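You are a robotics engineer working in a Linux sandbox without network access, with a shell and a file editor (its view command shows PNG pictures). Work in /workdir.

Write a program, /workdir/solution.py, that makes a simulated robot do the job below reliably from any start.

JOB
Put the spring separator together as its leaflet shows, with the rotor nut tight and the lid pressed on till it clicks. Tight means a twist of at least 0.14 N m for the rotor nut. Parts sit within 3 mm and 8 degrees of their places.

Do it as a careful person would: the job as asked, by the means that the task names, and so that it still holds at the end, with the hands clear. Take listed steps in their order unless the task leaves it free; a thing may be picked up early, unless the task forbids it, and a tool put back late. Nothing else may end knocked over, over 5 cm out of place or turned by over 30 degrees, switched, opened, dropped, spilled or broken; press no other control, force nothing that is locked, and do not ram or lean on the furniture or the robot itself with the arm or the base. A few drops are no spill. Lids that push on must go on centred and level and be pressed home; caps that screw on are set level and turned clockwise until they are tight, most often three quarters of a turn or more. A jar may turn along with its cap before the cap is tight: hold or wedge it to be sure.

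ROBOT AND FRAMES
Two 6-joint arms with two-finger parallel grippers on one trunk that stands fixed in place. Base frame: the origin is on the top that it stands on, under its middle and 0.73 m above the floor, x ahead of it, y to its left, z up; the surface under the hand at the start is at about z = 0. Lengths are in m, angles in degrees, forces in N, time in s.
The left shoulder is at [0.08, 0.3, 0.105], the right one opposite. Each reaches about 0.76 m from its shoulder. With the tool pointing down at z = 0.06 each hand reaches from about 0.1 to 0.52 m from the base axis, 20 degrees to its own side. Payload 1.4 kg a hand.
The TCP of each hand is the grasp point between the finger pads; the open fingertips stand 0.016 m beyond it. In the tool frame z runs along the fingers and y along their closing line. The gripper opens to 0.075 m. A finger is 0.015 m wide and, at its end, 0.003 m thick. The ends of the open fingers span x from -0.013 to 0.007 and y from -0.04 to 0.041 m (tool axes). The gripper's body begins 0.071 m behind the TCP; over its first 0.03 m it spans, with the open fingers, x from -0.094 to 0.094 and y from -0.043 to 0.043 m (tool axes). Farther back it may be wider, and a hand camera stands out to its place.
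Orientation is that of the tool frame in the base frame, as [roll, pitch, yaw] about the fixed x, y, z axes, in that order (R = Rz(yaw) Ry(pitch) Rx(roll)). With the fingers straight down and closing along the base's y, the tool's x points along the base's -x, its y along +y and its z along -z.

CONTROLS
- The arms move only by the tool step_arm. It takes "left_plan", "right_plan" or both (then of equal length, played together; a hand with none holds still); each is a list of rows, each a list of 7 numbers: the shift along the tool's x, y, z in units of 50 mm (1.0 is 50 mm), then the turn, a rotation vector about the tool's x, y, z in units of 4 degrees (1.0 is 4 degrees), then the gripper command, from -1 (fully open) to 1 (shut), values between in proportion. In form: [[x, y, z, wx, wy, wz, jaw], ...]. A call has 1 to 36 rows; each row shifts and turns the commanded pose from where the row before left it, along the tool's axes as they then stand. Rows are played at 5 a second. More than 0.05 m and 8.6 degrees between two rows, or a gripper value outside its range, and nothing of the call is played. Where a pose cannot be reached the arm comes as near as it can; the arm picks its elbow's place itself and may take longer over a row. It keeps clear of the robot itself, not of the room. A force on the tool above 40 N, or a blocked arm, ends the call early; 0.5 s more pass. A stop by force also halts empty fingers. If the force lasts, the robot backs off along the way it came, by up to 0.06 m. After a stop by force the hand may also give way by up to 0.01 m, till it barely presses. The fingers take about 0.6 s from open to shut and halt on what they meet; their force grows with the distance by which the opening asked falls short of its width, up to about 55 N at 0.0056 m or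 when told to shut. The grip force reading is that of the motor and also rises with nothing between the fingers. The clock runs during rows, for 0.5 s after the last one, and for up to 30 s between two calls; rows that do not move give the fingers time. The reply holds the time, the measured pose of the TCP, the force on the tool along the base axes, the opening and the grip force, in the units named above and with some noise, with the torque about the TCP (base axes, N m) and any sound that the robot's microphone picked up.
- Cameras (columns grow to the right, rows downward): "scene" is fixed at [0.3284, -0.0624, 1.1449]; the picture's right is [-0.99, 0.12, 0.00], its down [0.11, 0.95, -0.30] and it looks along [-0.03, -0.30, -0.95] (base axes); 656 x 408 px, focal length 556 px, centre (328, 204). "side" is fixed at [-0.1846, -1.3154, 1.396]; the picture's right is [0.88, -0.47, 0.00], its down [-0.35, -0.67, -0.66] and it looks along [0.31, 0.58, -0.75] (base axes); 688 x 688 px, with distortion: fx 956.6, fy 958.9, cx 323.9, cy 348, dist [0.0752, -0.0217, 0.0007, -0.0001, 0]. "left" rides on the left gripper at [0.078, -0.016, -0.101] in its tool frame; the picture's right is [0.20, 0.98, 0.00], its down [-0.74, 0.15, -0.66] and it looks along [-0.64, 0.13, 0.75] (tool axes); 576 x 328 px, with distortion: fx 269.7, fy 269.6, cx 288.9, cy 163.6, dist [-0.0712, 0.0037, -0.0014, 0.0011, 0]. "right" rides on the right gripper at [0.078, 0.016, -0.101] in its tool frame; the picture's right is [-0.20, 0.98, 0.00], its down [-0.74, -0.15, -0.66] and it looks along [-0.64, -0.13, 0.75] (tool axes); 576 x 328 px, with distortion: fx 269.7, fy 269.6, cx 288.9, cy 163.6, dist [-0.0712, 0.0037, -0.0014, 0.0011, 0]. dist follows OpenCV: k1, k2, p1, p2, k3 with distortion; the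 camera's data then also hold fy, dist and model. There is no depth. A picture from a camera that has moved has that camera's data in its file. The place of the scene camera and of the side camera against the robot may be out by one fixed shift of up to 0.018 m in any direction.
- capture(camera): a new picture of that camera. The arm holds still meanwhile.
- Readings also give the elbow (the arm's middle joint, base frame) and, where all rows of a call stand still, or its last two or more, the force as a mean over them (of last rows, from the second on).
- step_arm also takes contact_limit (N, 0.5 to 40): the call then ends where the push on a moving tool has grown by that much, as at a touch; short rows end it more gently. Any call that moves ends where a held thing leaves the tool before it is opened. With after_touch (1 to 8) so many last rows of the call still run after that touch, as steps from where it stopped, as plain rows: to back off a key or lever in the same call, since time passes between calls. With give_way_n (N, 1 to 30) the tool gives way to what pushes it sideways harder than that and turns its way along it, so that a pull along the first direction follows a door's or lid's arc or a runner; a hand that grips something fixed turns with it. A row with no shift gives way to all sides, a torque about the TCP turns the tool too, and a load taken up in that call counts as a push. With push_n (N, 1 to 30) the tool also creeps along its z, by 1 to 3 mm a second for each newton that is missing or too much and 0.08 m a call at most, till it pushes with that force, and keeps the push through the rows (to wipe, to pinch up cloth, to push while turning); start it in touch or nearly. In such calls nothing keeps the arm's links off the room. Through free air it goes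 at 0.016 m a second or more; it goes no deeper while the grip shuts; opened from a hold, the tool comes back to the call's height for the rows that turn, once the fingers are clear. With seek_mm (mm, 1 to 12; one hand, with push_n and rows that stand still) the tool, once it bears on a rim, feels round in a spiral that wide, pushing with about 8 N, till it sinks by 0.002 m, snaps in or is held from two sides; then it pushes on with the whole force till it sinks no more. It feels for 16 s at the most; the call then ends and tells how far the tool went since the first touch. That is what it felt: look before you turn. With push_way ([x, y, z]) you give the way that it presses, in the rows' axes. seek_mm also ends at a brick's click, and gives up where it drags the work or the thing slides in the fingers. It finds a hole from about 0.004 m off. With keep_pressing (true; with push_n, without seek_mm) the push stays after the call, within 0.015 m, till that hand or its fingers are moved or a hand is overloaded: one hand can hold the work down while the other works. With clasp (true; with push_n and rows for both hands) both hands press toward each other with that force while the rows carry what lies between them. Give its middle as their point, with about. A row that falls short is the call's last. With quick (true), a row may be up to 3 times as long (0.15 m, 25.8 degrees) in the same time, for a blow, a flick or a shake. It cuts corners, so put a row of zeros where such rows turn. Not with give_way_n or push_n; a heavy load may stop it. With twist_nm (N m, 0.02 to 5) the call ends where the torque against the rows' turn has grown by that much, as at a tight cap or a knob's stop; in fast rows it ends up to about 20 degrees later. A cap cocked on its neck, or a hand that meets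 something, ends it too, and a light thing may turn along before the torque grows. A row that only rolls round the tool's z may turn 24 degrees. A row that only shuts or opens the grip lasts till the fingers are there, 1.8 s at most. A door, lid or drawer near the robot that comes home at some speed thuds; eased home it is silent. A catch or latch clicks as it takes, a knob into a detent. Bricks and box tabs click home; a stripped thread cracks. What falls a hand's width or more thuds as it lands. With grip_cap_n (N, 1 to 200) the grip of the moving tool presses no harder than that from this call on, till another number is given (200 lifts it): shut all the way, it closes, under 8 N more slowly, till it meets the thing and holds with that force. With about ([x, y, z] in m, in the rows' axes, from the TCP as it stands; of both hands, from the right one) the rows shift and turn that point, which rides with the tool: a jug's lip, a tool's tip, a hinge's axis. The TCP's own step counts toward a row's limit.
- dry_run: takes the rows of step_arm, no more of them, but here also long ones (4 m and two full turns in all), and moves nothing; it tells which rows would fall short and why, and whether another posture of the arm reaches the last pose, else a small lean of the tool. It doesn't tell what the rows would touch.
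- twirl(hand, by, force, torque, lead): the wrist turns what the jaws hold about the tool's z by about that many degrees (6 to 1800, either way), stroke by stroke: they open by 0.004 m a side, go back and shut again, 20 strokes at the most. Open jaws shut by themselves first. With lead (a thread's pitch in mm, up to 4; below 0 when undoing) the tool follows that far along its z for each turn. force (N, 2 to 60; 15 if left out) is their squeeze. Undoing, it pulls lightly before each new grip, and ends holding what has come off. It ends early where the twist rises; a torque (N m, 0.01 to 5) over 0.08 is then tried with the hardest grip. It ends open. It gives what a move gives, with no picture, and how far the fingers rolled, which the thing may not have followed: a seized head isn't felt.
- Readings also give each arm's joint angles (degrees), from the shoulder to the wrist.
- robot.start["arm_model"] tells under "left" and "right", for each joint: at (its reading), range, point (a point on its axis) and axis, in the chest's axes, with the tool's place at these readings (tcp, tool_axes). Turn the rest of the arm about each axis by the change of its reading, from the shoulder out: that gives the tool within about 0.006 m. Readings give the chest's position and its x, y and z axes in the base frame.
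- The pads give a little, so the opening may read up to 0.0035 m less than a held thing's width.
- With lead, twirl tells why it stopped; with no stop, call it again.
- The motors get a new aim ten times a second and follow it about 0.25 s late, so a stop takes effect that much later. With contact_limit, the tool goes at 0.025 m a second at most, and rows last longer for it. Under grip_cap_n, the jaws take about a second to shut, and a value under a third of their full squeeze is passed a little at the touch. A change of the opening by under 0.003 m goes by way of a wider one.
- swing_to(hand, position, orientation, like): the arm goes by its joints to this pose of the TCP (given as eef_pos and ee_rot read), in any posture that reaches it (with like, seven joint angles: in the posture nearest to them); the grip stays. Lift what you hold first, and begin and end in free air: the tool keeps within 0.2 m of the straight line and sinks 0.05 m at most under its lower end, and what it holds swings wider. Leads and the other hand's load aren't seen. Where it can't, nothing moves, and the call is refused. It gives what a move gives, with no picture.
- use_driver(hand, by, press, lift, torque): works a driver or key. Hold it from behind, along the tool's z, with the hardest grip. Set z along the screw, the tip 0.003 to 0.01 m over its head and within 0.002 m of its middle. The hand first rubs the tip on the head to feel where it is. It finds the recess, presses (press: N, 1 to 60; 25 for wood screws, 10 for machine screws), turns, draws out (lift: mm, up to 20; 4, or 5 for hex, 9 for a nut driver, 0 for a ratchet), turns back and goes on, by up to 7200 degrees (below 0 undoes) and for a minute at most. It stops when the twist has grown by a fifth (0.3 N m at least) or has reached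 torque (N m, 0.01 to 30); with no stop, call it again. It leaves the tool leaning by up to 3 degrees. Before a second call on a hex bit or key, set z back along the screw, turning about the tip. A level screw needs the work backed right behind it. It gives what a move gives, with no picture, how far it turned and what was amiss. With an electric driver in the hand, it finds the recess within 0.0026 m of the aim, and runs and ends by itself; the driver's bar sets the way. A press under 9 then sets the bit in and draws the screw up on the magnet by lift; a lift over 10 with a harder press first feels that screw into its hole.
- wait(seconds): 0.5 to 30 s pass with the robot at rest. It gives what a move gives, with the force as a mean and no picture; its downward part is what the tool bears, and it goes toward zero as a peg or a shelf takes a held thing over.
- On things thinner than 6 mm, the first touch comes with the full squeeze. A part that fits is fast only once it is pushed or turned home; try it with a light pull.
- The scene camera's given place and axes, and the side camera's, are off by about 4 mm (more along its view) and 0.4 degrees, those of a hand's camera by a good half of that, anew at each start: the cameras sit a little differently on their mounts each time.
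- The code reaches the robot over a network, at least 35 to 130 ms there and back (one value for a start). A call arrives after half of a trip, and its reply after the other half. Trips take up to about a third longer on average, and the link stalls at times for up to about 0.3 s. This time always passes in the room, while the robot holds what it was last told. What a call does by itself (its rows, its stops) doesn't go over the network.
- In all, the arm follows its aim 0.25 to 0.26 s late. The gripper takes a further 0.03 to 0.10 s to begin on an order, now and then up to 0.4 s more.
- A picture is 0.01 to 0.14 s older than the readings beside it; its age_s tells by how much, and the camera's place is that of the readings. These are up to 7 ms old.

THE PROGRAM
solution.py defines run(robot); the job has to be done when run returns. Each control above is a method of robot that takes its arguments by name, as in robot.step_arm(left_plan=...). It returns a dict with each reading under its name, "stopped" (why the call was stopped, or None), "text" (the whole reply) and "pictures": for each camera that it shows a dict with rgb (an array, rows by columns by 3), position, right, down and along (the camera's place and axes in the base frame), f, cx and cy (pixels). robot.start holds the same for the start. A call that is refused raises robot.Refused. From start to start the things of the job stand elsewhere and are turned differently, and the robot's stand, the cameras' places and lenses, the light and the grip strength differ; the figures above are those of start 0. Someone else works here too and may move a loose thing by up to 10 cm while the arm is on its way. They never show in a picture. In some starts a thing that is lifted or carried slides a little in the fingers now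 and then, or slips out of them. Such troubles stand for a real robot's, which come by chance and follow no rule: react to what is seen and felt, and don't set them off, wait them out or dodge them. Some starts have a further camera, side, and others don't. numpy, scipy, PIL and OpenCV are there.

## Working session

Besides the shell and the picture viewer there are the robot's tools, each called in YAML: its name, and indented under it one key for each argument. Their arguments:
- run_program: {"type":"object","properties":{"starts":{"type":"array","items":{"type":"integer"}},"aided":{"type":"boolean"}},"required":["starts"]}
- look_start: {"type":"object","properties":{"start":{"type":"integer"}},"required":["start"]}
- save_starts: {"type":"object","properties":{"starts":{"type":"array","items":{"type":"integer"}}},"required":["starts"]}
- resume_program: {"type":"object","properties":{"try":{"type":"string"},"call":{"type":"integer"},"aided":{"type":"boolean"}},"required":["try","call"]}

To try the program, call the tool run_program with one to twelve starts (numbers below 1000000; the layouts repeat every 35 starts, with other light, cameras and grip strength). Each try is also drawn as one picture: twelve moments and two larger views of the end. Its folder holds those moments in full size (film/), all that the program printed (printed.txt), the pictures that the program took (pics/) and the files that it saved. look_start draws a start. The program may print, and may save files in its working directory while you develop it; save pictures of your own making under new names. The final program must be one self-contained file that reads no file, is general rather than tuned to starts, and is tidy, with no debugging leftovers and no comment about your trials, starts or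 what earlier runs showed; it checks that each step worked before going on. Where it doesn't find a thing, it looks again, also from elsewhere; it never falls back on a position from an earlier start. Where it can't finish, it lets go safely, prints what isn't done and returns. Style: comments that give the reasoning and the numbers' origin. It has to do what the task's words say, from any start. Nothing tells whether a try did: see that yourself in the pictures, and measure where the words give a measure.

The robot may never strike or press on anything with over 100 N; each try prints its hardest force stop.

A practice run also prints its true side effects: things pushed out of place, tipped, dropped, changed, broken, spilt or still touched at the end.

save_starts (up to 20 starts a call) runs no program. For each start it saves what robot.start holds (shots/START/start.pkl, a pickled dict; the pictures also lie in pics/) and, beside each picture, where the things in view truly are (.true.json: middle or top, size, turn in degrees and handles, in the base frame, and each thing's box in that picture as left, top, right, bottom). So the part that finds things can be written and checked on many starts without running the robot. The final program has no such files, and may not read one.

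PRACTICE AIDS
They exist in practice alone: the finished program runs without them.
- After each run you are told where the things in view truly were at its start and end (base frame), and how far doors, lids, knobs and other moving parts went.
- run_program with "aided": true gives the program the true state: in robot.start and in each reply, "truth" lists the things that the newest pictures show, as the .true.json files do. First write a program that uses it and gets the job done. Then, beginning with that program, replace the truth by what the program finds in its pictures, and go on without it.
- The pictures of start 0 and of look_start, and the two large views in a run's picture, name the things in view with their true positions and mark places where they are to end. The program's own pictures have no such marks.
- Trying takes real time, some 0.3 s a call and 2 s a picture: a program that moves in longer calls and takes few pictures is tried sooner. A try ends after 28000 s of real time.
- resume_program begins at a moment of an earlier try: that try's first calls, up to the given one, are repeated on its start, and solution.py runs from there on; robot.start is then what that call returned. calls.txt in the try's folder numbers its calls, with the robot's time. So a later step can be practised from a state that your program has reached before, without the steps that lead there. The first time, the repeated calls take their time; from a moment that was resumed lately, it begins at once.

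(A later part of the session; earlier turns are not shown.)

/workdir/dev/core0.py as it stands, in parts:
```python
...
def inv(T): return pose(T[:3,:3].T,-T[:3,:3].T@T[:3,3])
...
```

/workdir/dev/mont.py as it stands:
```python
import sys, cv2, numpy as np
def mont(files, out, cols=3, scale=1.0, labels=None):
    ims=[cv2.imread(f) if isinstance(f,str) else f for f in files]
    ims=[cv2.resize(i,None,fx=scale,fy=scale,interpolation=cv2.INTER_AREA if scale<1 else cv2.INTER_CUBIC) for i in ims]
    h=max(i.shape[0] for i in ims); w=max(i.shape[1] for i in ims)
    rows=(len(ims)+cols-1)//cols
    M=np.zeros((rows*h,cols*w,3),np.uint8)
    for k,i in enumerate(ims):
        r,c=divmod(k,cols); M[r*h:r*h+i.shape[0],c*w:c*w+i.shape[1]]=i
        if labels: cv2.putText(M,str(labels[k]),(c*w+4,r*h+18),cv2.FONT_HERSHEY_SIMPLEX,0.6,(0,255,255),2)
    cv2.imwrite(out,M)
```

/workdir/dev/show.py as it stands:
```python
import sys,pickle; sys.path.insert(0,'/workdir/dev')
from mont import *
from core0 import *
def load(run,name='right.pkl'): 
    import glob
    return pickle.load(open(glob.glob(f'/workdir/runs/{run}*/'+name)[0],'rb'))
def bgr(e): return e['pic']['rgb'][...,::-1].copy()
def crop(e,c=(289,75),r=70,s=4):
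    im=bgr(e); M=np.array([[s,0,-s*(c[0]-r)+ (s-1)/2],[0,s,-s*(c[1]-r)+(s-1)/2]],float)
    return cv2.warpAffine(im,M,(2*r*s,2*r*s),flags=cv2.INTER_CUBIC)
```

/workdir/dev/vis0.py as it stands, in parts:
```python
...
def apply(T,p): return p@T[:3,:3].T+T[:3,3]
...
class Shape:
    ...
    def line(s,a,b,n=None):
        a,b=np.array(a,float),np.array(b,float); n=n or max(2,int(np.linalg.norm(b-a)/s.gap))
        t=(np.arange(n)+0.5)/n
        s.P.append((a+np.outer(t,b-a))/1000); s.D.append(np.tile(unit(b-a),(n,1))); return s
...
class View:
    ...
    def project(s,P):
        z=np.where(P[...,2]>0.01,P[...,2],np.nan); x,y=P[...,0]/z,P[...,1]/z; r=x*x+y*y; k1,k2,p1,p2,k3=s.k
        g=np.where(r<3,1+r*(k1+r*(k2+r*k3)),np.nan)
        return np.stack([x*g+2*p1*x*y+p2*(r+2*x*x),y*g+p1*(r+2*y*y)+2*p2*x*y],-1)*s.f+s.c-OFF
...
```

View /workdir/dev/m.png

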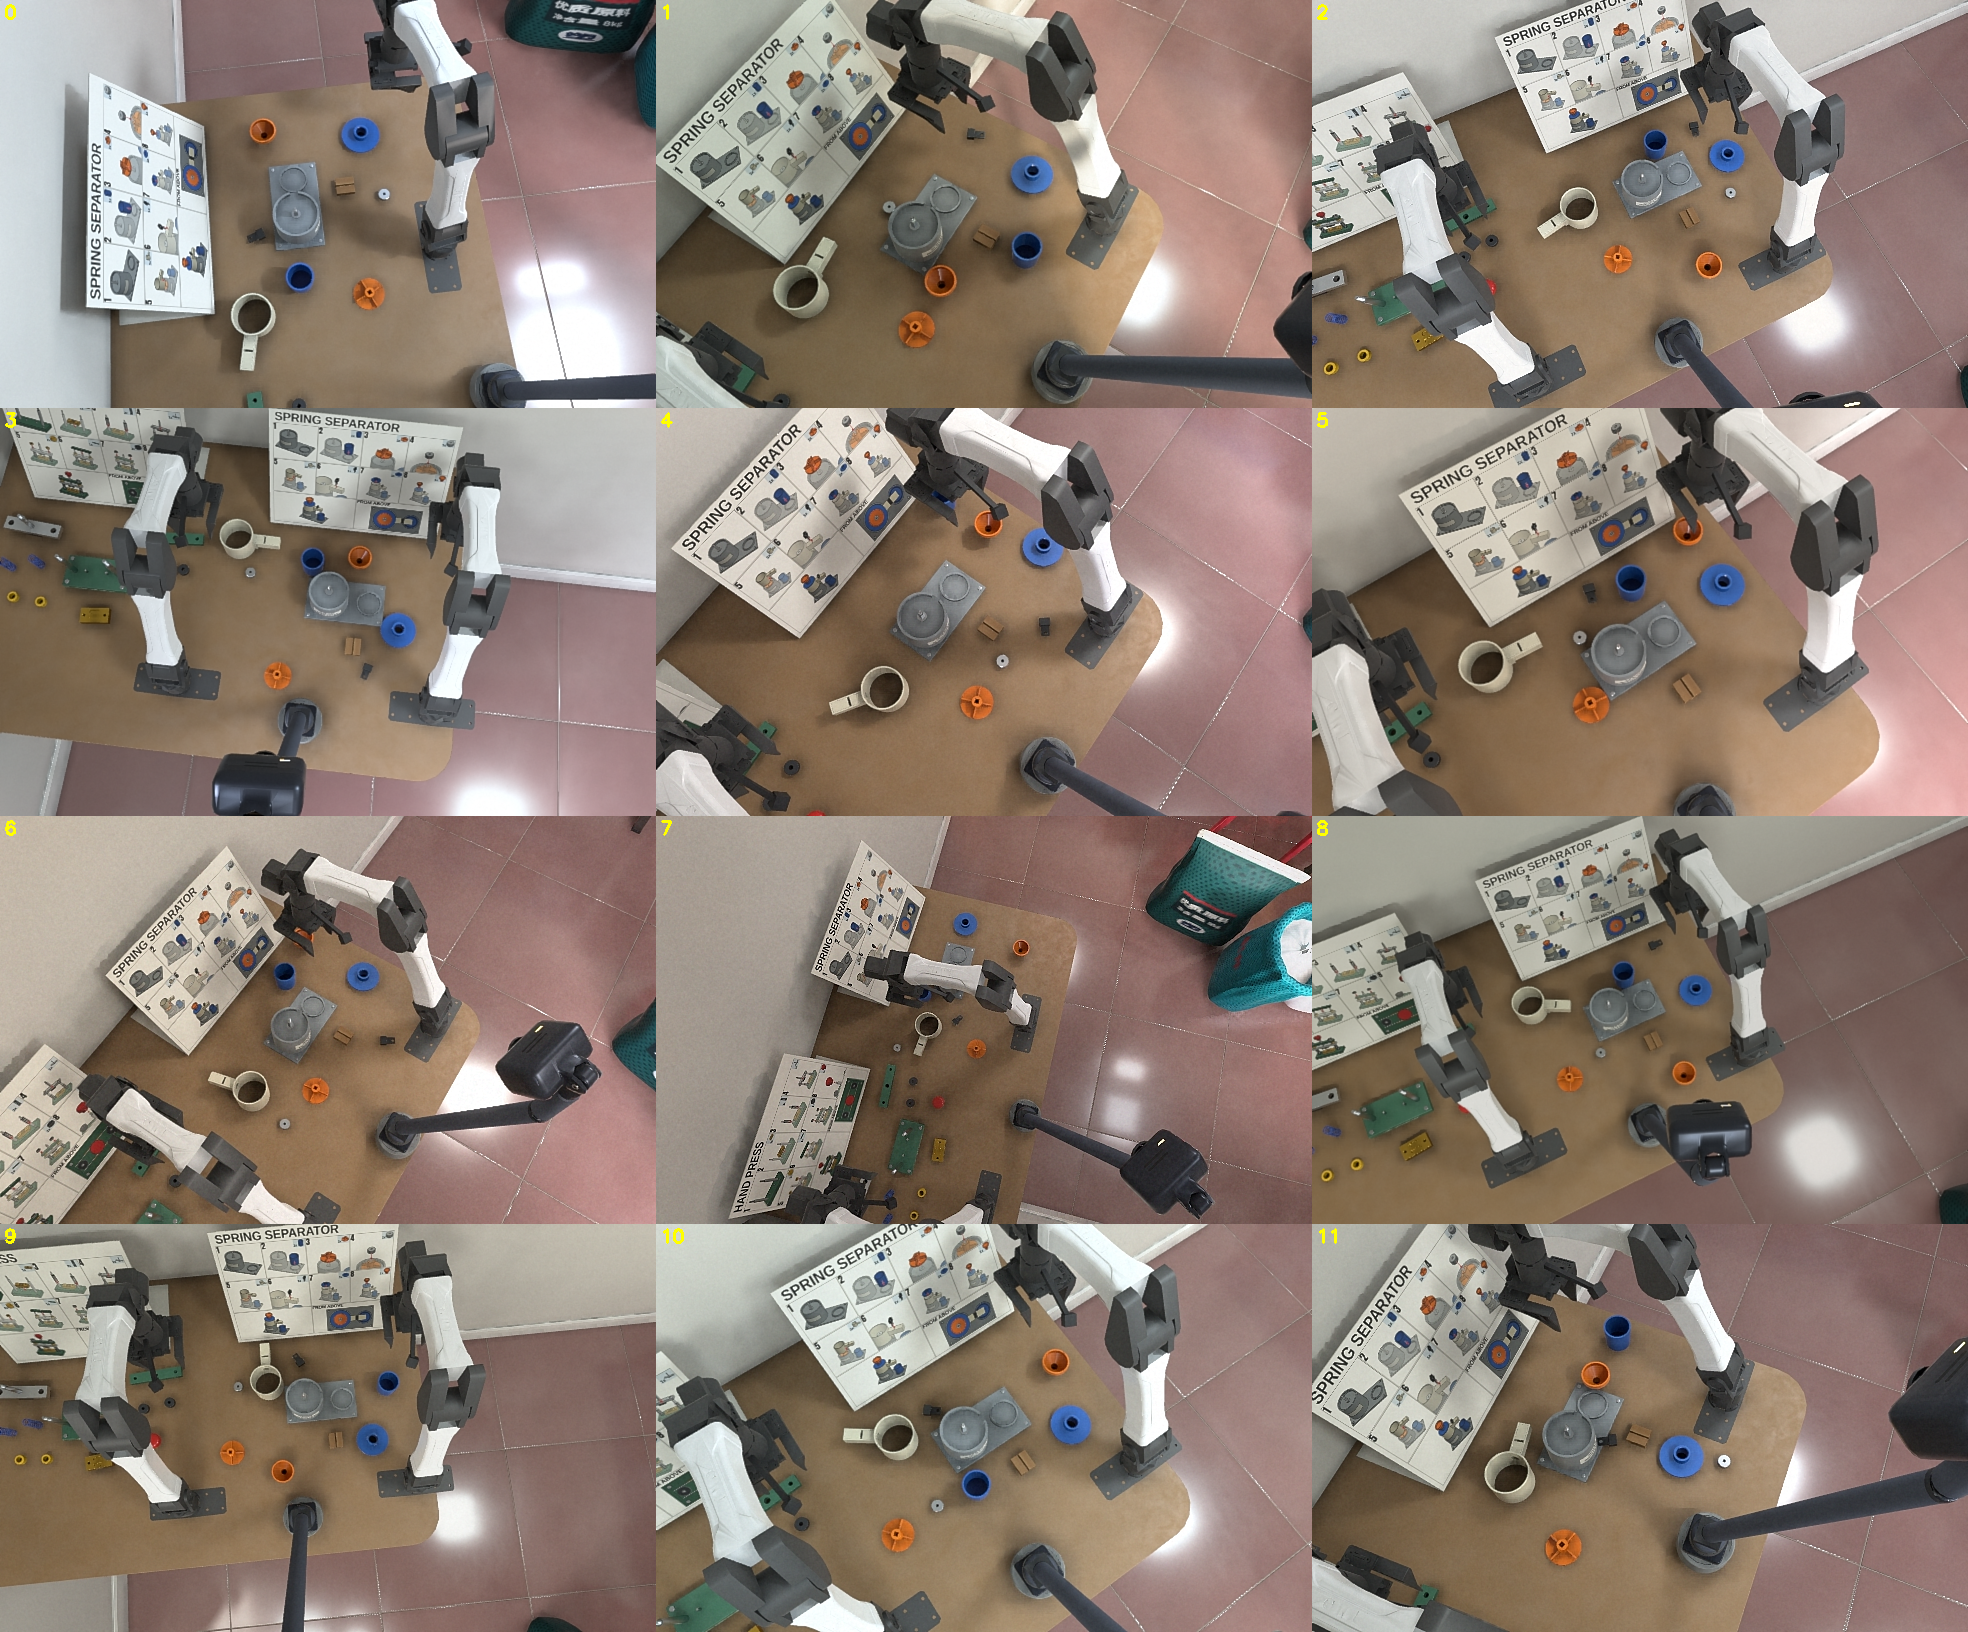

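View /workdir/dev/m2.png

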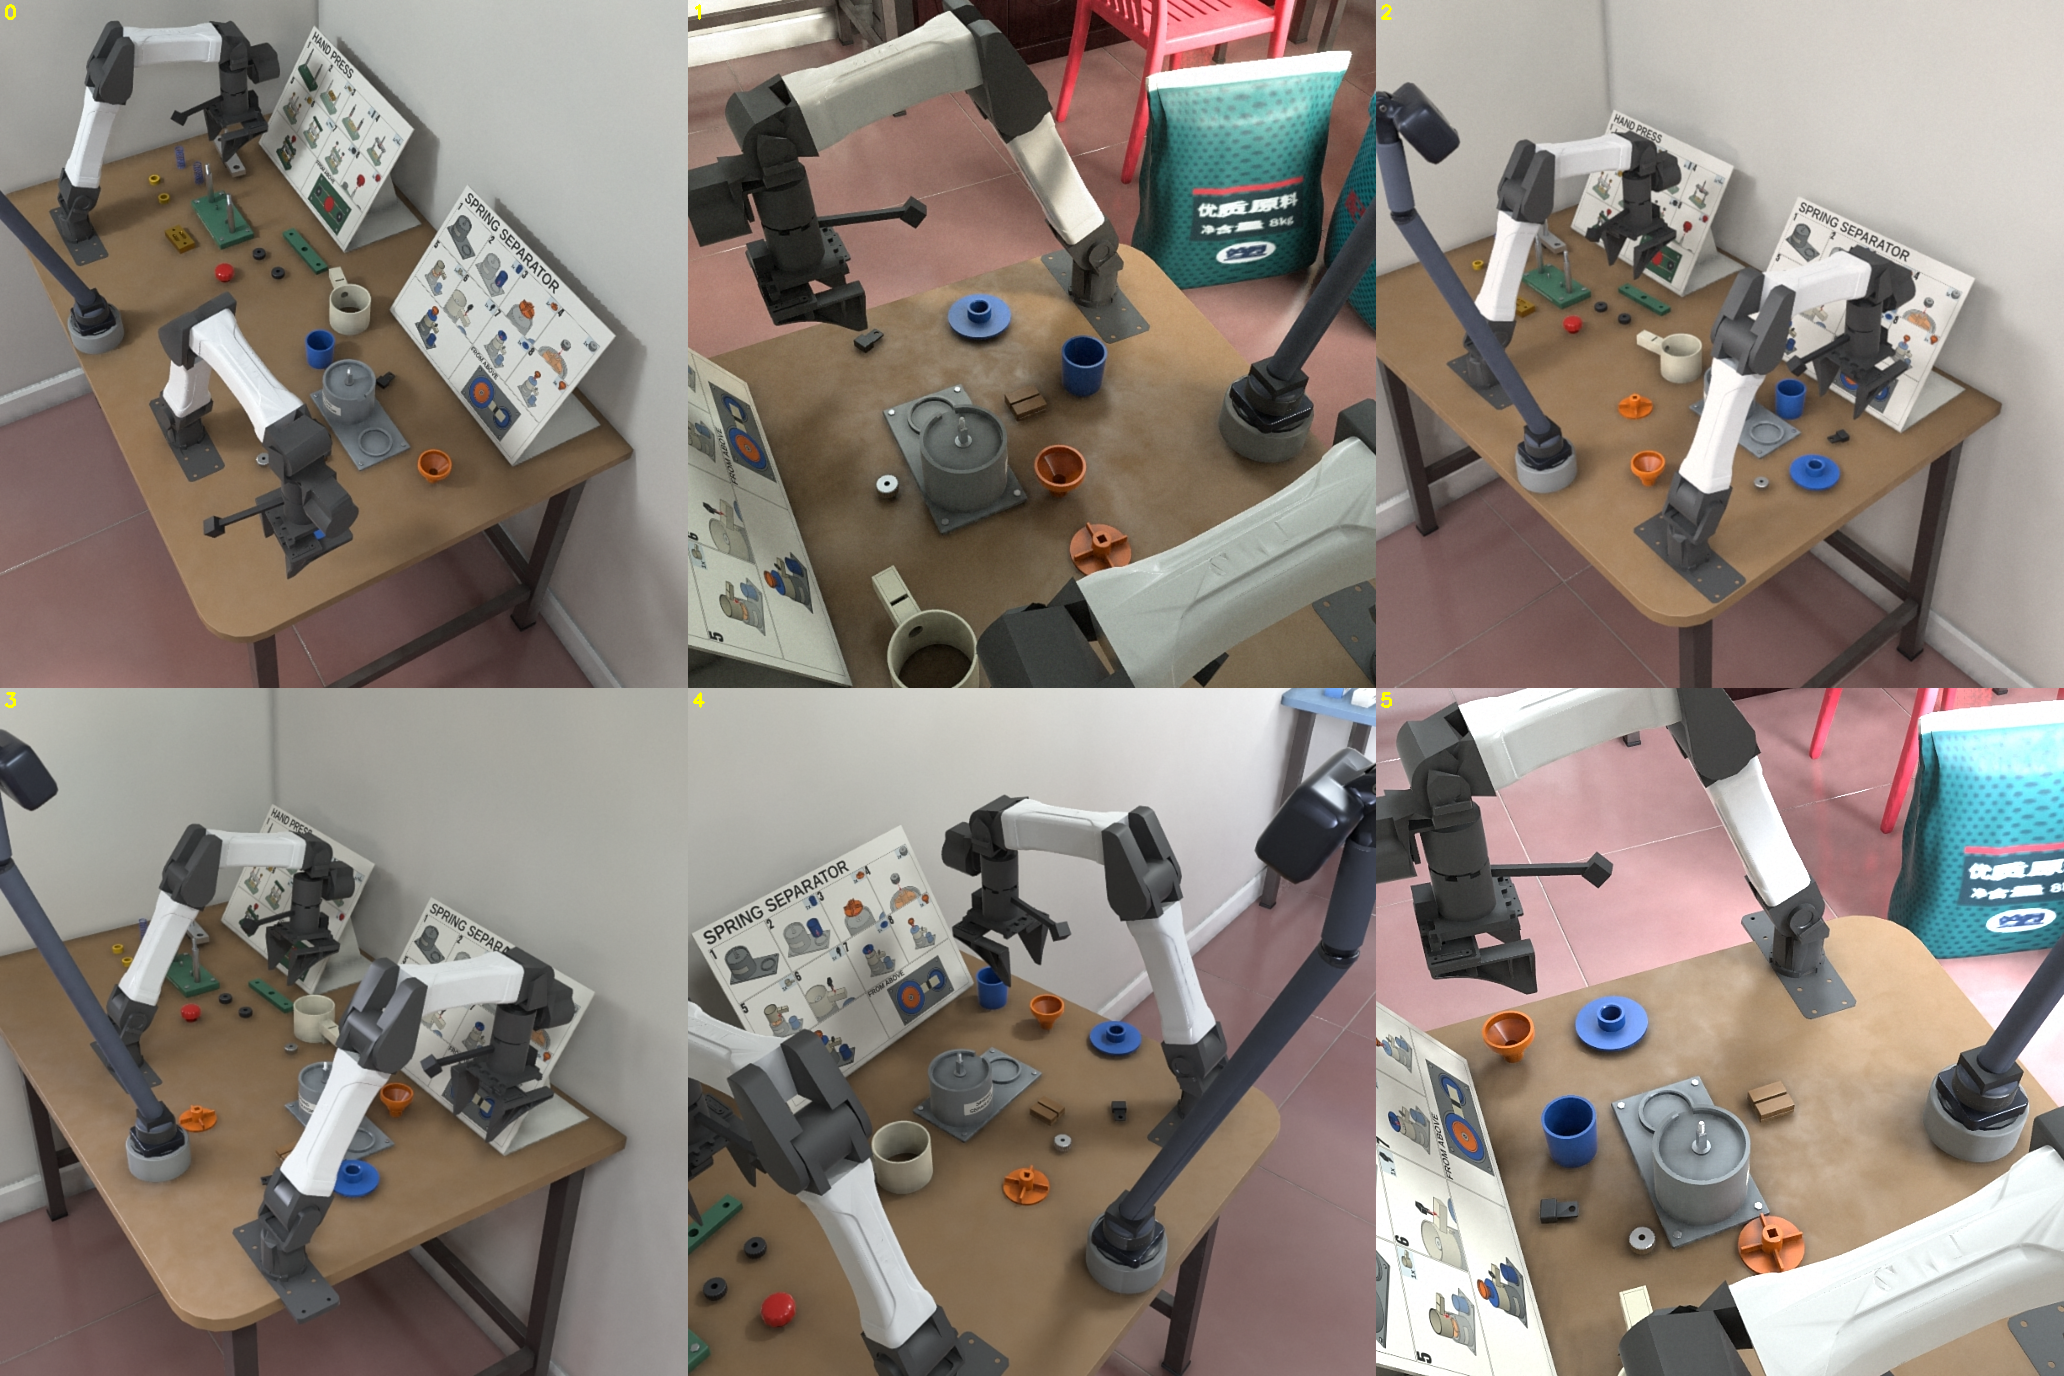

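```bash
cd /workdir; python3 -c "
import sys; sys.path.insert(0,'dev')
from show import *
L=load('005')
print(len(L),[e['tag'] for e in L])
mont([bgr(L[i]) for i in range(0,59,5)],'dev/m.png',3,1.0,list(range(0,59,5)))
import pickle
Cs,W,D=pickle.load(open('dev/ba5b.pkl','rb'))
print({k:round(float(v),2) for k,v in D.items()})
"; cat dev/ba.py; cat dev/grip0.py
```

```text
59 ['motor 0 0 10', 'motor 0 25 0', 'motor -70 0 0', 'motor 70 0 0', 'motor -110 0 0', 'motor 110 0 0', 'ring 0 0 0', 'ring 0 25 0', 'ring -70 0 0', 'ring 70 0 0', 'ring -110 0 0', 'ring 110 0 0', 'catch cup 0 0 10', 'catch cup 0 25 0', 'catch cup -70 0 0', 'catch cup 70 0 0', 'catch cup -110 0 0', 'catch cup 110 0 0', 'orange rotor 0 0 10', 'orange rotor 0 25 0', 'orange rotor -70 0 0', 'orange rotor 70 0 0', 'orange rotor -110 0 0', 'orange rotor 110 0 0', 'rotor nut 0 0 10', 'rotor nut 0 25 0', 'rotor nut -70 0 10', 'rotor nut 70 0 10', 'rotor nut -110 0 10', 'rotor nut 110 0 10', 'chute gate 0 0 10', 'chute gate 0 25 0', 'chute gate -70 0 10', 'chute gate 70 0 10', 'chute gate -110 0 10', 'chute gate 110 0 10', 'drum lid 0 0 0', 'drum lid 0 25 0', 'drum lid -70 0 0', 'drum lid 70 0 0', 'drum lid -110 0 0', 'drum lid 110 0 0', 'feed hopper 0 0 0', 'feed hopper 0 25 0', 'feed hopper -70 0 0', 'feed hopper 70 0 0', 'feed hopper -110 0 0', 'feed hopper 110 0 0', 'separator drum 0 0 30', 'separator drum 0 25 0', 'separator drum -70 0 20', 'separator drum -110 0 20', 'separator drum 110 0 20', 'gate rest 0 0 0', 'gate rest 0 25 0', 'gate rest -70 0 0', 'gate rest 70 0 0', 'gate rest -110 0 0', 'gate rest 110 0 0']
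{'cup_r': 27.53, 'cup_rb': 24.59, 'cup_ri': 24.35, 'cup_h': 55.0, 'lid_r': 42.06, 'lid_t': 10.88, 'lid_nr': 15.99, 'lid_ni': 11.33, 'lid_h': 26.93, 'hop_r': 28.03, 'hop_ri': 24.89, 'hop_h': 45.92, 'hop_z3': 35.86, 'hop_z2': 18.58, 'hop_r2': 14.83, 'hop_z1': 14.53, 'hop_r1': 10.16, 'hop_bore': 7.61, 'hop_zi': 18.92, 'hop_zi3': 35.96, 'rot_r': 32.03, 'rot_t': 3.8, 'rot_hr': 9.91, 'rot_h': 25.62, 'rot_sq': 4.36, 'rot_vz': 12.52, 'rot_vr': 30.84, 'rot_vt': 1.36, 'nut_r': 11.79, 'nut_h': 13.48, 'nut_i': 3.09, 'dr_r': 39.99, 'dr_ri': 37.56, 'dr_h': 62.0, 'ch_x': 104.07, 'ch_y': 11.94, 'ch_z0': 26.04, 'ch_z1': 47.51, 'sl_x': 68.02, 'sl_w': 2.19, 'sl_y': 9.07, 'key_x': 47.14, 'key_y': 6.65, 'key_z': 14.13, 'g_w': 10.64, 'g_t': 5.17, 'g_z': 21.39, 'g_h': 36.95, 'g_bw': 8.25, 'g_bt': 1.46, 'g_hz': 6.31, 'g_hr': 3.29, 'rest_x': 19.78, 'rest_y': 17.85, 'rest_z': 13.7, 'rest_s': 1.75, 'pl_x0': -54.27, 'pl_x1': 134.26, 'pl_y': 51.56, 'pl_z': 5.32, 'ho_r': 47.01, 'ho_ri': 42.67, 'ho_z': 78.01, 'ho_f': 68.54, 'notch': 8.07, 'ring_x': 98.09, 'ring_r': 30.51, 'ring_ri': 26.02, 'ring_z': 11.89, 'col_r': 8.87, 'col_z': 72.94, 'sq': 4.02, 'sq_z': 95.04, 'th_r': 2.92, 'th_z': 108.68, 'sq_yaw': 0.24, 'bolt': 8.88, 'bolt_r': 3.5, 'bolt_z': 8.48, 'lid_pr': 34.97, 'lid_pz': 7.24, 'lid_nc': 12.5, 'lid_hc': 25.36, 'ring_rc': 27.5, 'ring_zc': 9.99, 'notch_k': 8.82}
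from model1 import *
PRE={'catch cup':'cup_','drum lid':'lid_','feed hopper':'hop_','orange rotor':'rot_','rotor nut':'nut_','separator drum':('dr_','ch_','sl_','key_'),'chute gate':'g_','gate rest':'rest_'}
def owner(k):
    for n,p in PRE.items():
        if k.startswith(p): return n
    return 'base'
def ba(L,Cs,W,D,mask,sigs,fixed=(),W0=None,shapes=shapes,dsig=3.0):
    V=[View(e['pic']) for e in L]; keys=[k for k in D if k not in fixed]; names=list(W); W0=W0 or dict(W)
    nd,no,nc=len(keys),3*len(names),6*len(L); N=nd+no+nc
    for sig in sigs:
        S=shapes(D); Sp={k:shapes({**D,k:D[k]+0.01},[owner(k)])[owner(k)] for k in keys}
        blocks=[]
        for c,(v,C) in enumerate(zip(V,Cs)):
            if C is None: continue
            for n,i,P,uv,nr in gather(v,C,S,W,mask):
                T=inv(C)@W[n]; Pc=apply(T,P); d,g=v.match(uv,nr,sig); f=lambda Q:np.nan_to_num(((v.project(Q)-uv)*nr).sum(1))
                cols=[];J=[]
                for j in range(6): cols.append(nd+no+6*c+j); J.append(f(apply(inv(dpose(np.eye(6)[j]*1e-5)),Pc))/1e-5)
                for a,j in enumerate((0,1,5)): cols.append(nd+3*names.index(n)+a); J.append(f(apply(T@dpose(np.eye(6)[j]*1e-5),P))/1e-5)
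                eye=inv(T)[:3,3]
                for a,k in enumerate(keys):
                    if owner(k)==n: cols.append(a); J.append(f(apply(T,Sp[k].edges(eye)[0][i]))/0.01)
                blocks.append((np.array(cols),np.stack(J,1),d,g))
        x=np.zeros(N)
        for it in range(4):
            H=np.zeros((N,N));b=np.zeros(N)
            for cols,J,d,g in blocks:
                r=d-J@x[cols]; w=np.minimum(g/15,1)/(1+(r/(0.4*sig))**2)
                H[np.ix_(cols,cols)]+=J.T@(J*w[:,None]); b[cols]+=J.T@(w*d)
            pr=np.r_[np.full(nd,1/dsig**2),np.tile([1/0.01**2,1/0.01**2,1/0.03**2],len(names)),np.tile([1/0.003**2]*3+[1/0.03**2]*3,len(L))]
            for a,n in enumerate(names):
                if n!='base':
                    e=(inv(W[n])@W0[n])[:2,3]; k=nd+3*a; pr[k:k+2]=1/0.0001**2; b[k:k+2]+=e/0.0001**2
            x=np.linalg.solve(H+np.diag(pr),b)
        for a,k in enumerate(keys): D[k]=D[k]+x[a]
        for a,n in enumerate(names): y=x[nd+3*a:nd+3*a+3]; W[n]=W[n]@dpose(np.array([y[0],y[1],0,0,0,y[2]]))
        for c in range(len(L)):
            if Cs[c] is not None: Cs[c]=Cs[c]@dpose(x[nd+no+6*c:nd+no+6*c+6])
        d=np.concatenate([b_[2] for b_ in blocks]); print(sig,len(d),np.median(np.abs(d)),flush=True)
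    sd=np.sqrt(np.diag(np.linalg.inv(H+np.diag(pr))))
    print(' '.join('%s=%.2f(%.2f)'%(k,D[k],sd[a]) for a,k in enumerate(keys)))
import sys; sys.path.insert(0,'/workdir/dev')
from ba import *
np.set_printoptions(linewidth=200,suppress=True,precision=1)
R=load('006'); st=pickle.load(open('shots/12/start.pkl','rb'))
cam=inv(pose(Rm(st['right_ee_rot']),st['right_eef_pos']))@View(st['pictures']['right']).T
v=View(R[0]['pic'])
org=[(0,0),(922,0),(0,525),(922,525),(0,1050)]
def tri(obs,sg):
    A=0;b=0
    for i,p in obs.items():
        d=cam[:3,:3]@v.ray((np.array(p)-org[i]+0.5)/1.6-0.5)[0]; o=cam[:3,3]-[0,sg*R[i]['open']/2,0]
        M=np.eye(3)-np.outer(d,d); A=A+M;b=b+M@o
    return np.linalg.solve(A,b)*1000
def plane(i,p,sg,ax,val):
    d=cam[:3,:3]@v.ray((np.array(p)-org[i]+0.5)/1.6-0.5)[0]; o=cam[:3,3]-[0,sg*R[i]['open']/2,0]
    return (o+d*(val/1000-o[ax])/d[ax])*1000
print('L tip',tri({0:(357,216),2:(408,732),3:(1357,727)},-1))
print('L tipback',tri({0:(371,239),2:(421,756)},-1),plane(0,(371,239),-1,1,0))
print('L inner base',tri({0:(272,434),3:(1320,946)},-1))
print('L kink',tri({0:(232,374),3:(1265,878)},-1))
print('L corner',tri({0:(193,464),2:(267,982),4:(358,1500)},-1))
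print('L back edge',plane(0,(385,420),-1,1,0),plane(0,(378,330),-1,1,0))
print('L slider',tri({0:(457,419),2:(553,933),4:(660,1446)},-1))
print('R tip',tri({0:(585,176),2:(531,710),3:(1422,715)},1))
print('R kink1',tri({0:(640,232),3:(1447,770)},1))
print('R kink2',tri({0:(782,333),3:(1558,878),4:(581,1410)},1))
print('R corner',tri({0:(797,360),3:(1570,908),2:(699,903)},1))
print('R inner',tri({0:(694,377),2:(594,913),3:(1466,923)},1))
print('R back',plane(0,(633,447),1,1,0),plane(0,(600,300),1,1,0),plane(0,(584,200),1,1,0))
print('R far',tri({0:(743,480),2:(683,975)},1))
print(cam*1000)
```

View /workdir/dev/m.png

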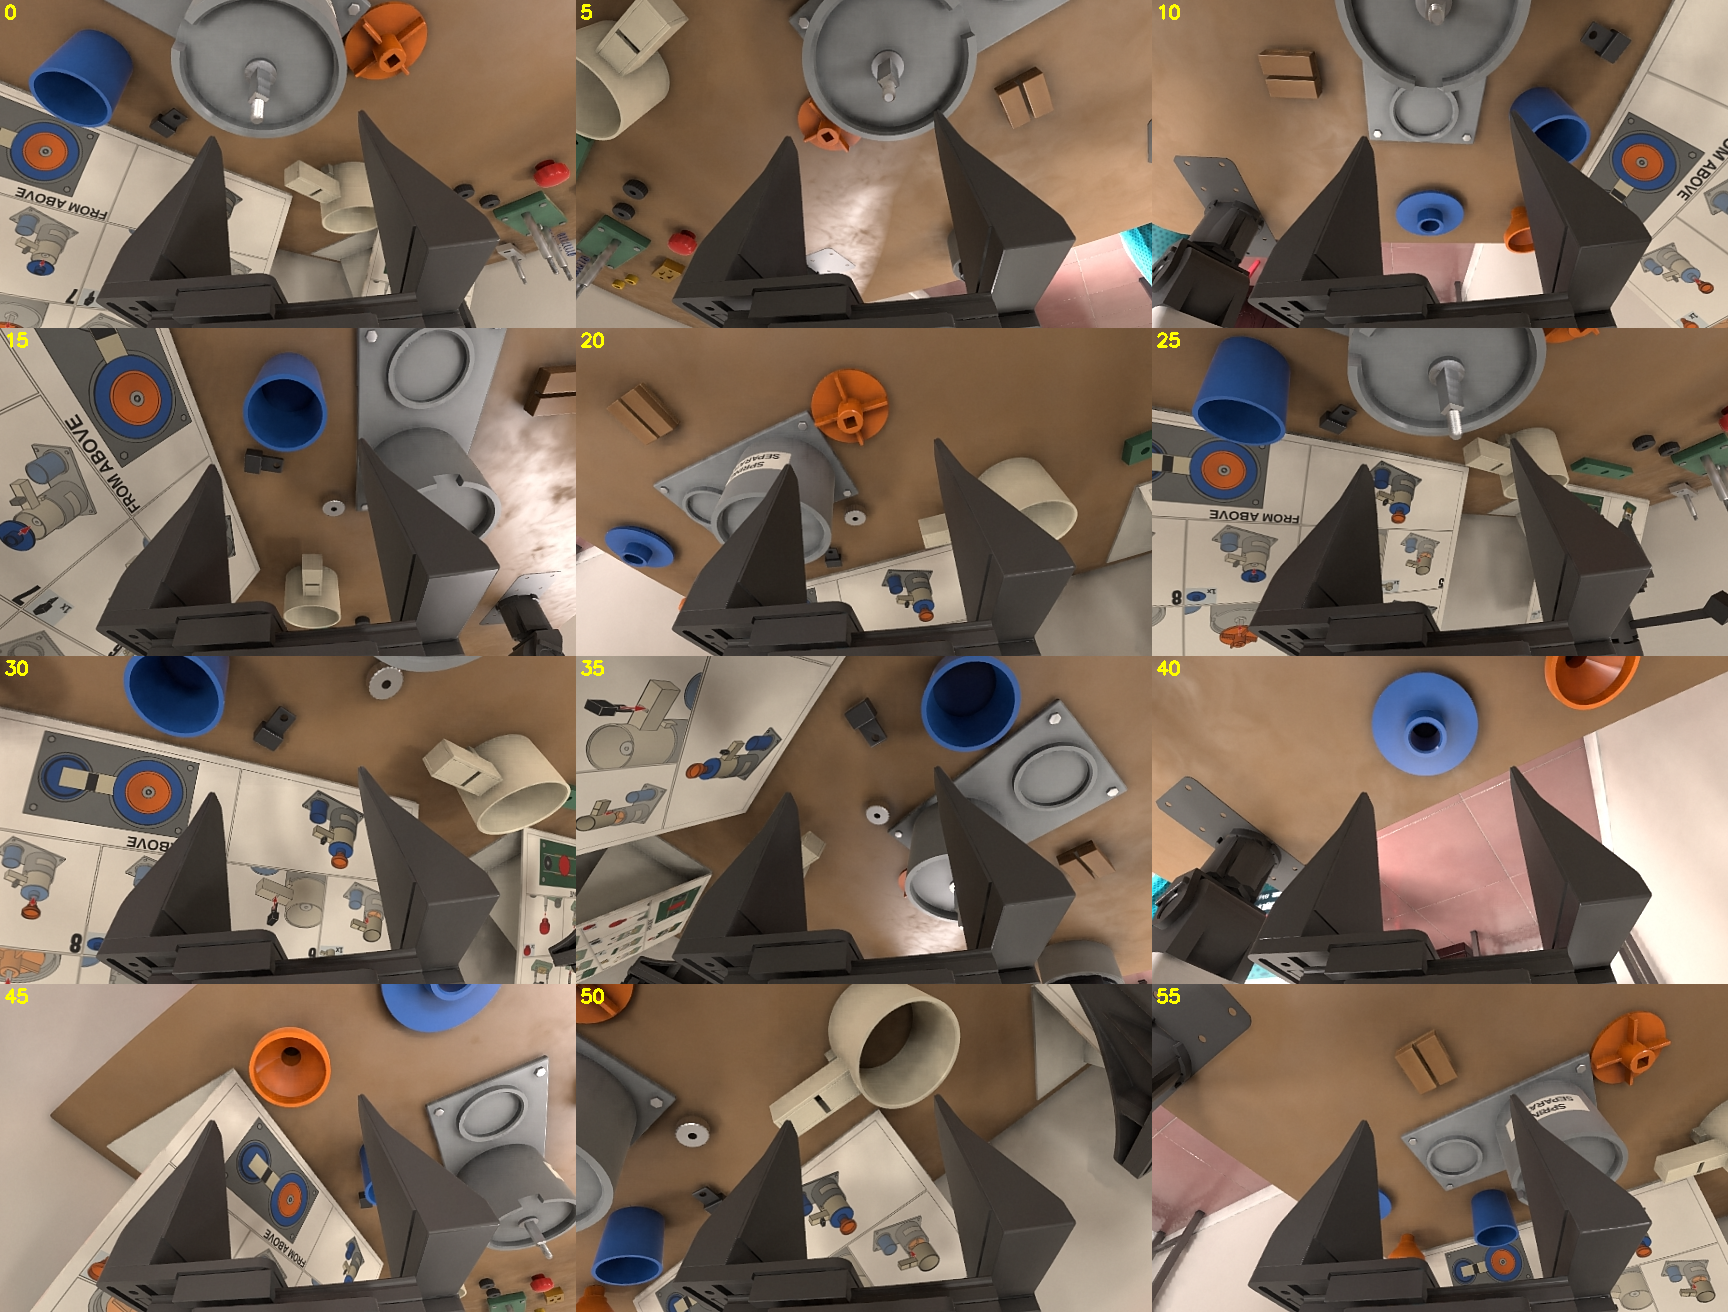

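```bash
cd /workdir; cat > dev/lay.py <<'E'
import json,glob,numpy as np
def things(i):
    out={}
    for c in ('scene','side','left','right'):
        try: t=json.load(open(f'/workdir/shots/{i}/pics/000_{c}.true.json'))['things']
        except Exception: continue
        seen={}
        for x in t:
            k=x['name']; seen[k]=seen.get(k,0)+1
            out[k+('' if seen[k]==1 else '2')]=x
    return out
if __name__=='__main__':
    for i in range(35):
        t=things(i); r=t['gate rest']['centre']
        s=f"{i:2d} M({r[0]+.11:.3f},{r[1]+.07:.3f}) "
        for k,a in (('catch cup','cup'),('orange rotor','rot'),('rotor nut','nut'),('separator drum','dr'),('chute gate','g'),('drum lid','lid'),('feed hopper','hop')):
            c=t[k]['centre']; s+=f"{a}({c[0]*100:.0f},{c[1]*100:.0f}"+(f",{t[k]['yaw']:.0f}" if a in('dr','g') else '')+") "
        for k in t:
            if 'leaflet' in k: c=t[k]['centre']; s+=f"{k[0]}L({c[0]*100:.0f},{c[1]*100:.0f},{t[k]['yaw']:.0f}) "
        print(s)
E
python3 dev/lay.py; sed -n '/^def run/,$p' runs/006_start12/solution.py
```

```text
 0 M(0.348,-0.382) cup(35,-26) rot(22,-22) nut(16,-42) dr(46,-16,78) g(44,-36,-162) lid(19,-57) hop(40,-59) hL(63,19,-90) 
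 1 M(0.348,-0.082) cup(16,-16) rot(26,6) nut(43,-11) dr(47,8,-83) g(37,-34,25) lid(23,-31) hop(26,-3) sL(63,-12,-90) hL(63,49,-90) 
 2 M(0.348,-0.082) cup(43,-16) rot(22,4) nut(25,-27) dr(36,10,101) g(44,-27,-15) lid(34,-31) hop(12,-13) sL(63,-12,-90) hL(63,49,-90) 
 3 M(0.298,-0.032) cup(38,2) rot(10,7) nut(34,17) dr(42,18,-91) g(13,-14,-16) lid(24,-21) hop(40,-10) sL(58,-7,-90) hL(58,54,-90) 
 4 M(0.348,-0.082) cup(48,-32) rot(17,-2) nut(18,-11) dr(34,9,57) g(15,-22,-51) lid(25,-36) hop(36,-32) sL(63,-12,-90) hL(63,49,-90) 
 5 M(0.298,-0.032) cup(40,-13) rot(26,6) nut(38,1) dr(41,14,-96) g(44,-6,-18) lid(31,-28) hop(43,-28) sL(58,-8,-91) hL(58,54,-90) 
 6 M(0.348,-0.082) cup(45,-20) rot(22,1) nut(24,11) dr(37,10,13) g(14,-20,32) lid(28,-32) hop(47,-32) sL(63,-12,-91) hL(63,49,-90) 
 7 M(0.348,-0.382) cup(43,-31) rot(20,-17) nut(47,-11) dr(38,-18,85) g(29,-26,55) lid(35,-60) hop(14,-54) hL(63,19,-90) sL(62,-46,-92) 
 8 M(0.298,-0.032) cup(38,-11) rot(19,13) nut(22,3) dr(39,12,-117) g(43,-23,89) lid(26,-26) hop(7,-13) sL(58,-7,-90) hL(58,54,-90) 
 9 M(0.298,-0.032) cup(32,-25) rot(18,18) nut(36,15) dr(39,6,-1) g(42,-2,-150) lid(18,-20) hop(12,4) sL(58,-7,-90) hL(58,54,-90) 
10 M(0.298,-0.032) cup(20,1) rot(21,19) nut(21,9) dr(39,11,54) g(39,-1,53) lid(20,-23) hop(32,-28) sL(58,-8,-89) hL(58,54,-90) 
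11 M(0.298,-0.082) cup(31,-34) rot(23,10) nut(2,-16) dr(38,-1,-79) g(24,-12,0) lid(10,-14) hop(31,-23) sL(58,-12,-90) hL(58,49,-90) 
12 M(0.298,-0.032) cup(38,-6) rot(26,12) nut(26,4) dr(41,7,-93) g(12,-10,-176) lid(15,1) hop(4,-14) sL(58,-7,-91) hL(58,54,-90) 
13 M(0.348,-0.082) cup(28,2) rot(45,-10) nut(26,11) dr(42,1,-176) g(40,-33,18) lid(29,-30) hop(13,-9) sL(63,-14,-90) hL(63,49,-90) 
14 M(0.298,-0.032) cup(48,20) rot(7,-11) nut(22,-17) dr(38,1,-94) g(15,10,167) lid(24,-26) hop(38,-27) sL(56,-10,-91) hL(58,54,-90) 
15 M(0.348,-0.082) cup(46,-12) rot(28,7) nut(59,13) dr(41,11,110) g(22,-26,48) lid(12,-14) hop(43,-28) sL(63,-12,-90) hL(63,49,-90) 
16 M(0.348,-0.032) cup(45,-4) rot(15,16) nut(22,2) dr(40,21,-178) g(43,-21,-60) lid(33,-22) hop(45,-13) hL(63,54,-90) sL(63,-2,-89) 
17 M(0.298,-0.032) cup(20,0) rot(17,14) nut(43,-3) dr(37,17,-153) g(31,-23,-124) lid(42,-25) hop(18,-18) sL(58,-7,-90) hL(58,54,-90) 
18 M(0.348,-0.282) cup(44,-30) rot(19,-19) nut(22,-30) dr(36,-14,103) g(36,-38,-12) lid(18,-46) hop(43,-45) sL(62,-31,-89) hL(63,29,-90) 
19 M(0.348,-0.132) cup(26,-35) rot(45,5) nut(16,-32) dr(41,-6,-175) g(28,-10,0) lid(19,-6) hop(44,-30) hL(63,44,-90) sL(62,-10,-86) 
20 M(0.348,-0.182) cup(45,-35) rot(47,-16) nut(14,-38) dr(32,-9,-130) g(17,-22,84) lid(24,-35) hop(35,-33) sL(63,-22,-90) hL(63,39,-90) 
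21 M(0.348,-0.032) cup(43,-8) rot(21,15) nut(27,0) dr(39,11,-2) g(24,-23,-90) lid(42,-32) hop(31,-24) sL(63,-7,-89) hL(63,54,-90) 
22 M(0.298,-0.132) cup(38,-14) rot(26,12) nut(18,-14) dr(39,-2,92) g(38,-32,108) lid(5,-12) hop(19,-36) sL(58,-17,-91) hL(58,44,-90) 
23 M(0.348,-0.082) cup(30,7) rot(23,-6) nut(42,-7) dr(47,7,-94) g(22,12,-81) lid(17,-25) hop(48,-31) sL(63,-12,-90) hL(63,49,-90) 
24 M(0.348,-0.132) cup(46,-38) rot(31,8) nut(12,-24) dr(44,2,2) g(48,-26,-163) lid(26,-32) hop(40,-28) sL(63,-17,-90) hL(63,44,-90) 
25 M(0.348,-0.182) cup(30,0) rot(18,-13) nut(34,-11) dr(46,-5,-86) g(40,8,-149) lid(18,-38) hop(43,-47) hL(63,39,-90) 
26 M(0.348,-0.082) cup(46,-12) rot(27,11) nut(31,-0) dr(46,2,-83) g(10,-8,-140) lid(37,-28) hop(48,-26) sL(63,-12,-90) hL(63,49,-90) 
27 M(0.348,-0.032) cup(44,-25) rot(31,8) nut(23,5) dr(45,2,-93) g(21,-4,-156) lid(28,-24) hop(42,-12) sL(63,-7,-90) hL(63,54,-90) 
28 M(0.298,-0.032) cup(38,-12) rot(6,-13) nut(21,-19) dr(35,9,4) g(6,10,174) lid(32,-21) hop(38,-1) sL(57,-5,-87) hL(58,54,-90) 
29 M(0.348,-0.182) cup(25,-14) rot(22,-5) nut(17,-19) dr(45,-14,-86) g(14,-32,81) lid(18,-44) hop(42,-49) hL(63,39,-90) 
30 M(0.348,-0.082) cup(45,-23) rot(21,4) nut(38,-31) dr(39,11,-133) g(17,-21,-158) lid(28,-34) hop(33,-23) hL(63,49,-90) sL(63,-10,-91) 
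31 M(0.298,-0.032) cup(39,-4) rot(18,14) nut(31,10) dr(34,21,-175) g(14,-11,96) lid(20,0) hop(41,-21) hL(58,54,-90) sL(58,-2,-91) 
32 M(0.348,-0.032) cup(45,-6) rot(20,7) nut(29,-31) dr(44,11,-97) g(27,-21,-138) lid(38,-26) hop(10,-12) sL(62,-5,-88) hL(63,54,-90) 
33 M(0.348,-0.182) cup(43,-31) rot(44,-17) nut(27,-30) dr(36,-2,-128) g(34,-42,-118) lid(22,-39) hop(46,-42) hL(63,39,-90) 
34 M(0.298,-0.032) cup(38,-28) rot(7,-16) nut(19,-4) dr(36,10,105) g(23,8,-24) lid(25,-24) hop(36,-18) sL(58,-11,-91) hL(58,54,-90) 
def run(robot):
    a=Arm(robot,'right'); b=Arm(robot,'left')
    a.jgo(pose(Rz(40)@Ry(-30)@DOWN,[0.30,-0.10,0.17]))
    for j in (-1,-0.5,0,0.5,1,-1):
        a.jaw=j; a.play([[0,0,0,0,0,0,j]]*6); print(j,a.last['right_opening'],a.last['right_gripper_force']); a.shot('open')
    for j in (-1,0,1,-1):
        b.jaw=j; b.play([[0,0,0,0,0,0,j]]*6); print(j,b.last['left_opening']); b.shot('open')
    b.last=a.last
    tgt=np.array([0.25,-0.06,0.25])
    Rb=Rz(-70)@Ry(-45)@DOWN
    Tb=b.viewpose(tgt,Rb,(289,110),0.33); print(b.k.ik(Tb))
    b.jgo(pose(Ry(-30)@DOWN,[0.35,0.3,0.25]),Tb)
    for yaw in (-110,-70,-20,20,70,110):
        T=pose(Rz(50)@Ry(-5)@Rz(yaw)@DOWN,[0.25,-0.06,0.17]); print(a.k.ik(T))
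        a.last=b.last; a.jgo(T); a.play([[0,0,0,0,0,0,-1]]*3); b.last=a.last; b.shot('yaw %d'%yaw); b.log[-1]['Tr']=a.T()
        b.shot('side',cam='side'); b.log[-1]['Tr']=a.T()
    a.save(); b.save()
```

```bash
cd /workdir; python3 -c "
import sys; sys.path.insert(0,'dev')
from show import *
L=load('006','left.pkl')
print(len(L),[(e['tag'],e['cam']) for e in L])
mont([bgr(e) for e in L],'dev/m.png',3,1.0,list(range(len(L))))
"
```

```text
16 [('open', 'left'), ('open', 'left'), ('open', 'left'), ('open', 'left'), ('yaw -110', 'left'), ('side', 'side'), ('yaw -70', 'left'), ('side', 'side'), ('yaw -20', 'left'), ('side', 'side'), ('yaw 20', 'left'), ('side', 'side'), ('yaw 70', 'left'), ('side', 'side'), ('yaw 110', 'left'), ('side', 'side')]
```

View /workdir/dev/m.png

```text
read_image /workdir/dev/m.png failed: ret.returncode=1, ret.stderr=b'convert: the picture is 2064x4128 pixels; each side may be at most 4096\n'
```

```bash
cd /workdir; cat > dev/grip1.py <<'E'
import sys; sys.path.insert(0,'dev')
from show import *
from vis0 import *
L=load('006','left.pkl')
ims=[]
for e in L[4:]:
    v=View(e['pic']); T=inv(v.T)@e['Tr']; eye=inv(T)[:3,3]; d=eye/np.linalg.norm(eye); print(e['tag'],e['cam'],d.round(2),np.linalg.norm(eye).round(2))
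    if abs(d[1])>0.55:
        y=np.sign(d[1])*0.0375
        X,Z=np.meshgrid(np.arange(-130,130,0.4),np.arange(-230,50,0.4))
        P=np.stack([X/1000,np.full_like(X,y),Z/1000],-1); uv=np.nan_to_num(v.project(apply(T,P))).astype(np.float32)
        im=cv2.remap(v.rgb[...,::-1].copy(),uv[...,0],uv[...,1],cv2.INTER_CUBIC); im=(255*(im/255.)**0.6).astype(np.uint8)
        for x in range(-120,130,20): cv2.line(im,(int((x+130)/.4),0),(int((x+130)/.4),699),(0,255,0) if x else (0,0,255),1)
        for z in range(-220,50,20): cv2.line(im,(0,int((z+230)/.4)),(649,int((z+230)/.4)),(0,255,0) if z else (0,0,255),1)
        ims.append(im)
mont(ims,'dev/m.png',3,1.0,list(range(len(ims))))
E
python3 dev/grip1.py
```

```text
yaw -110 left [ 0.89  0.1  -0.44] 0.36
side side [ 0.76 -0.13 -0.64] 0.98
yaw -70 left [ 0.62  0.65 -0.44] 0.36
side side [ 0.67  0.39 -0.64] 0.97
yaw -20 left [-0.1   0.89 -0.44] 0.36
side side [ 0.13  0.76 -0.63] 0.98
yaw 20 left [-0.65  0.62 -0.45] 0.36
side side [-0.39  0.67 -0.64] 0.98
yaw 70 left [-0.89 -0.09 -0.45] 0.36
side side [-0.76  0.14 -0.64] 0.98
yaw 110 left [-0.61 -0.66 -0.44] 0.36
side side [-0.67 -0.39 -0.63] 0.98
```

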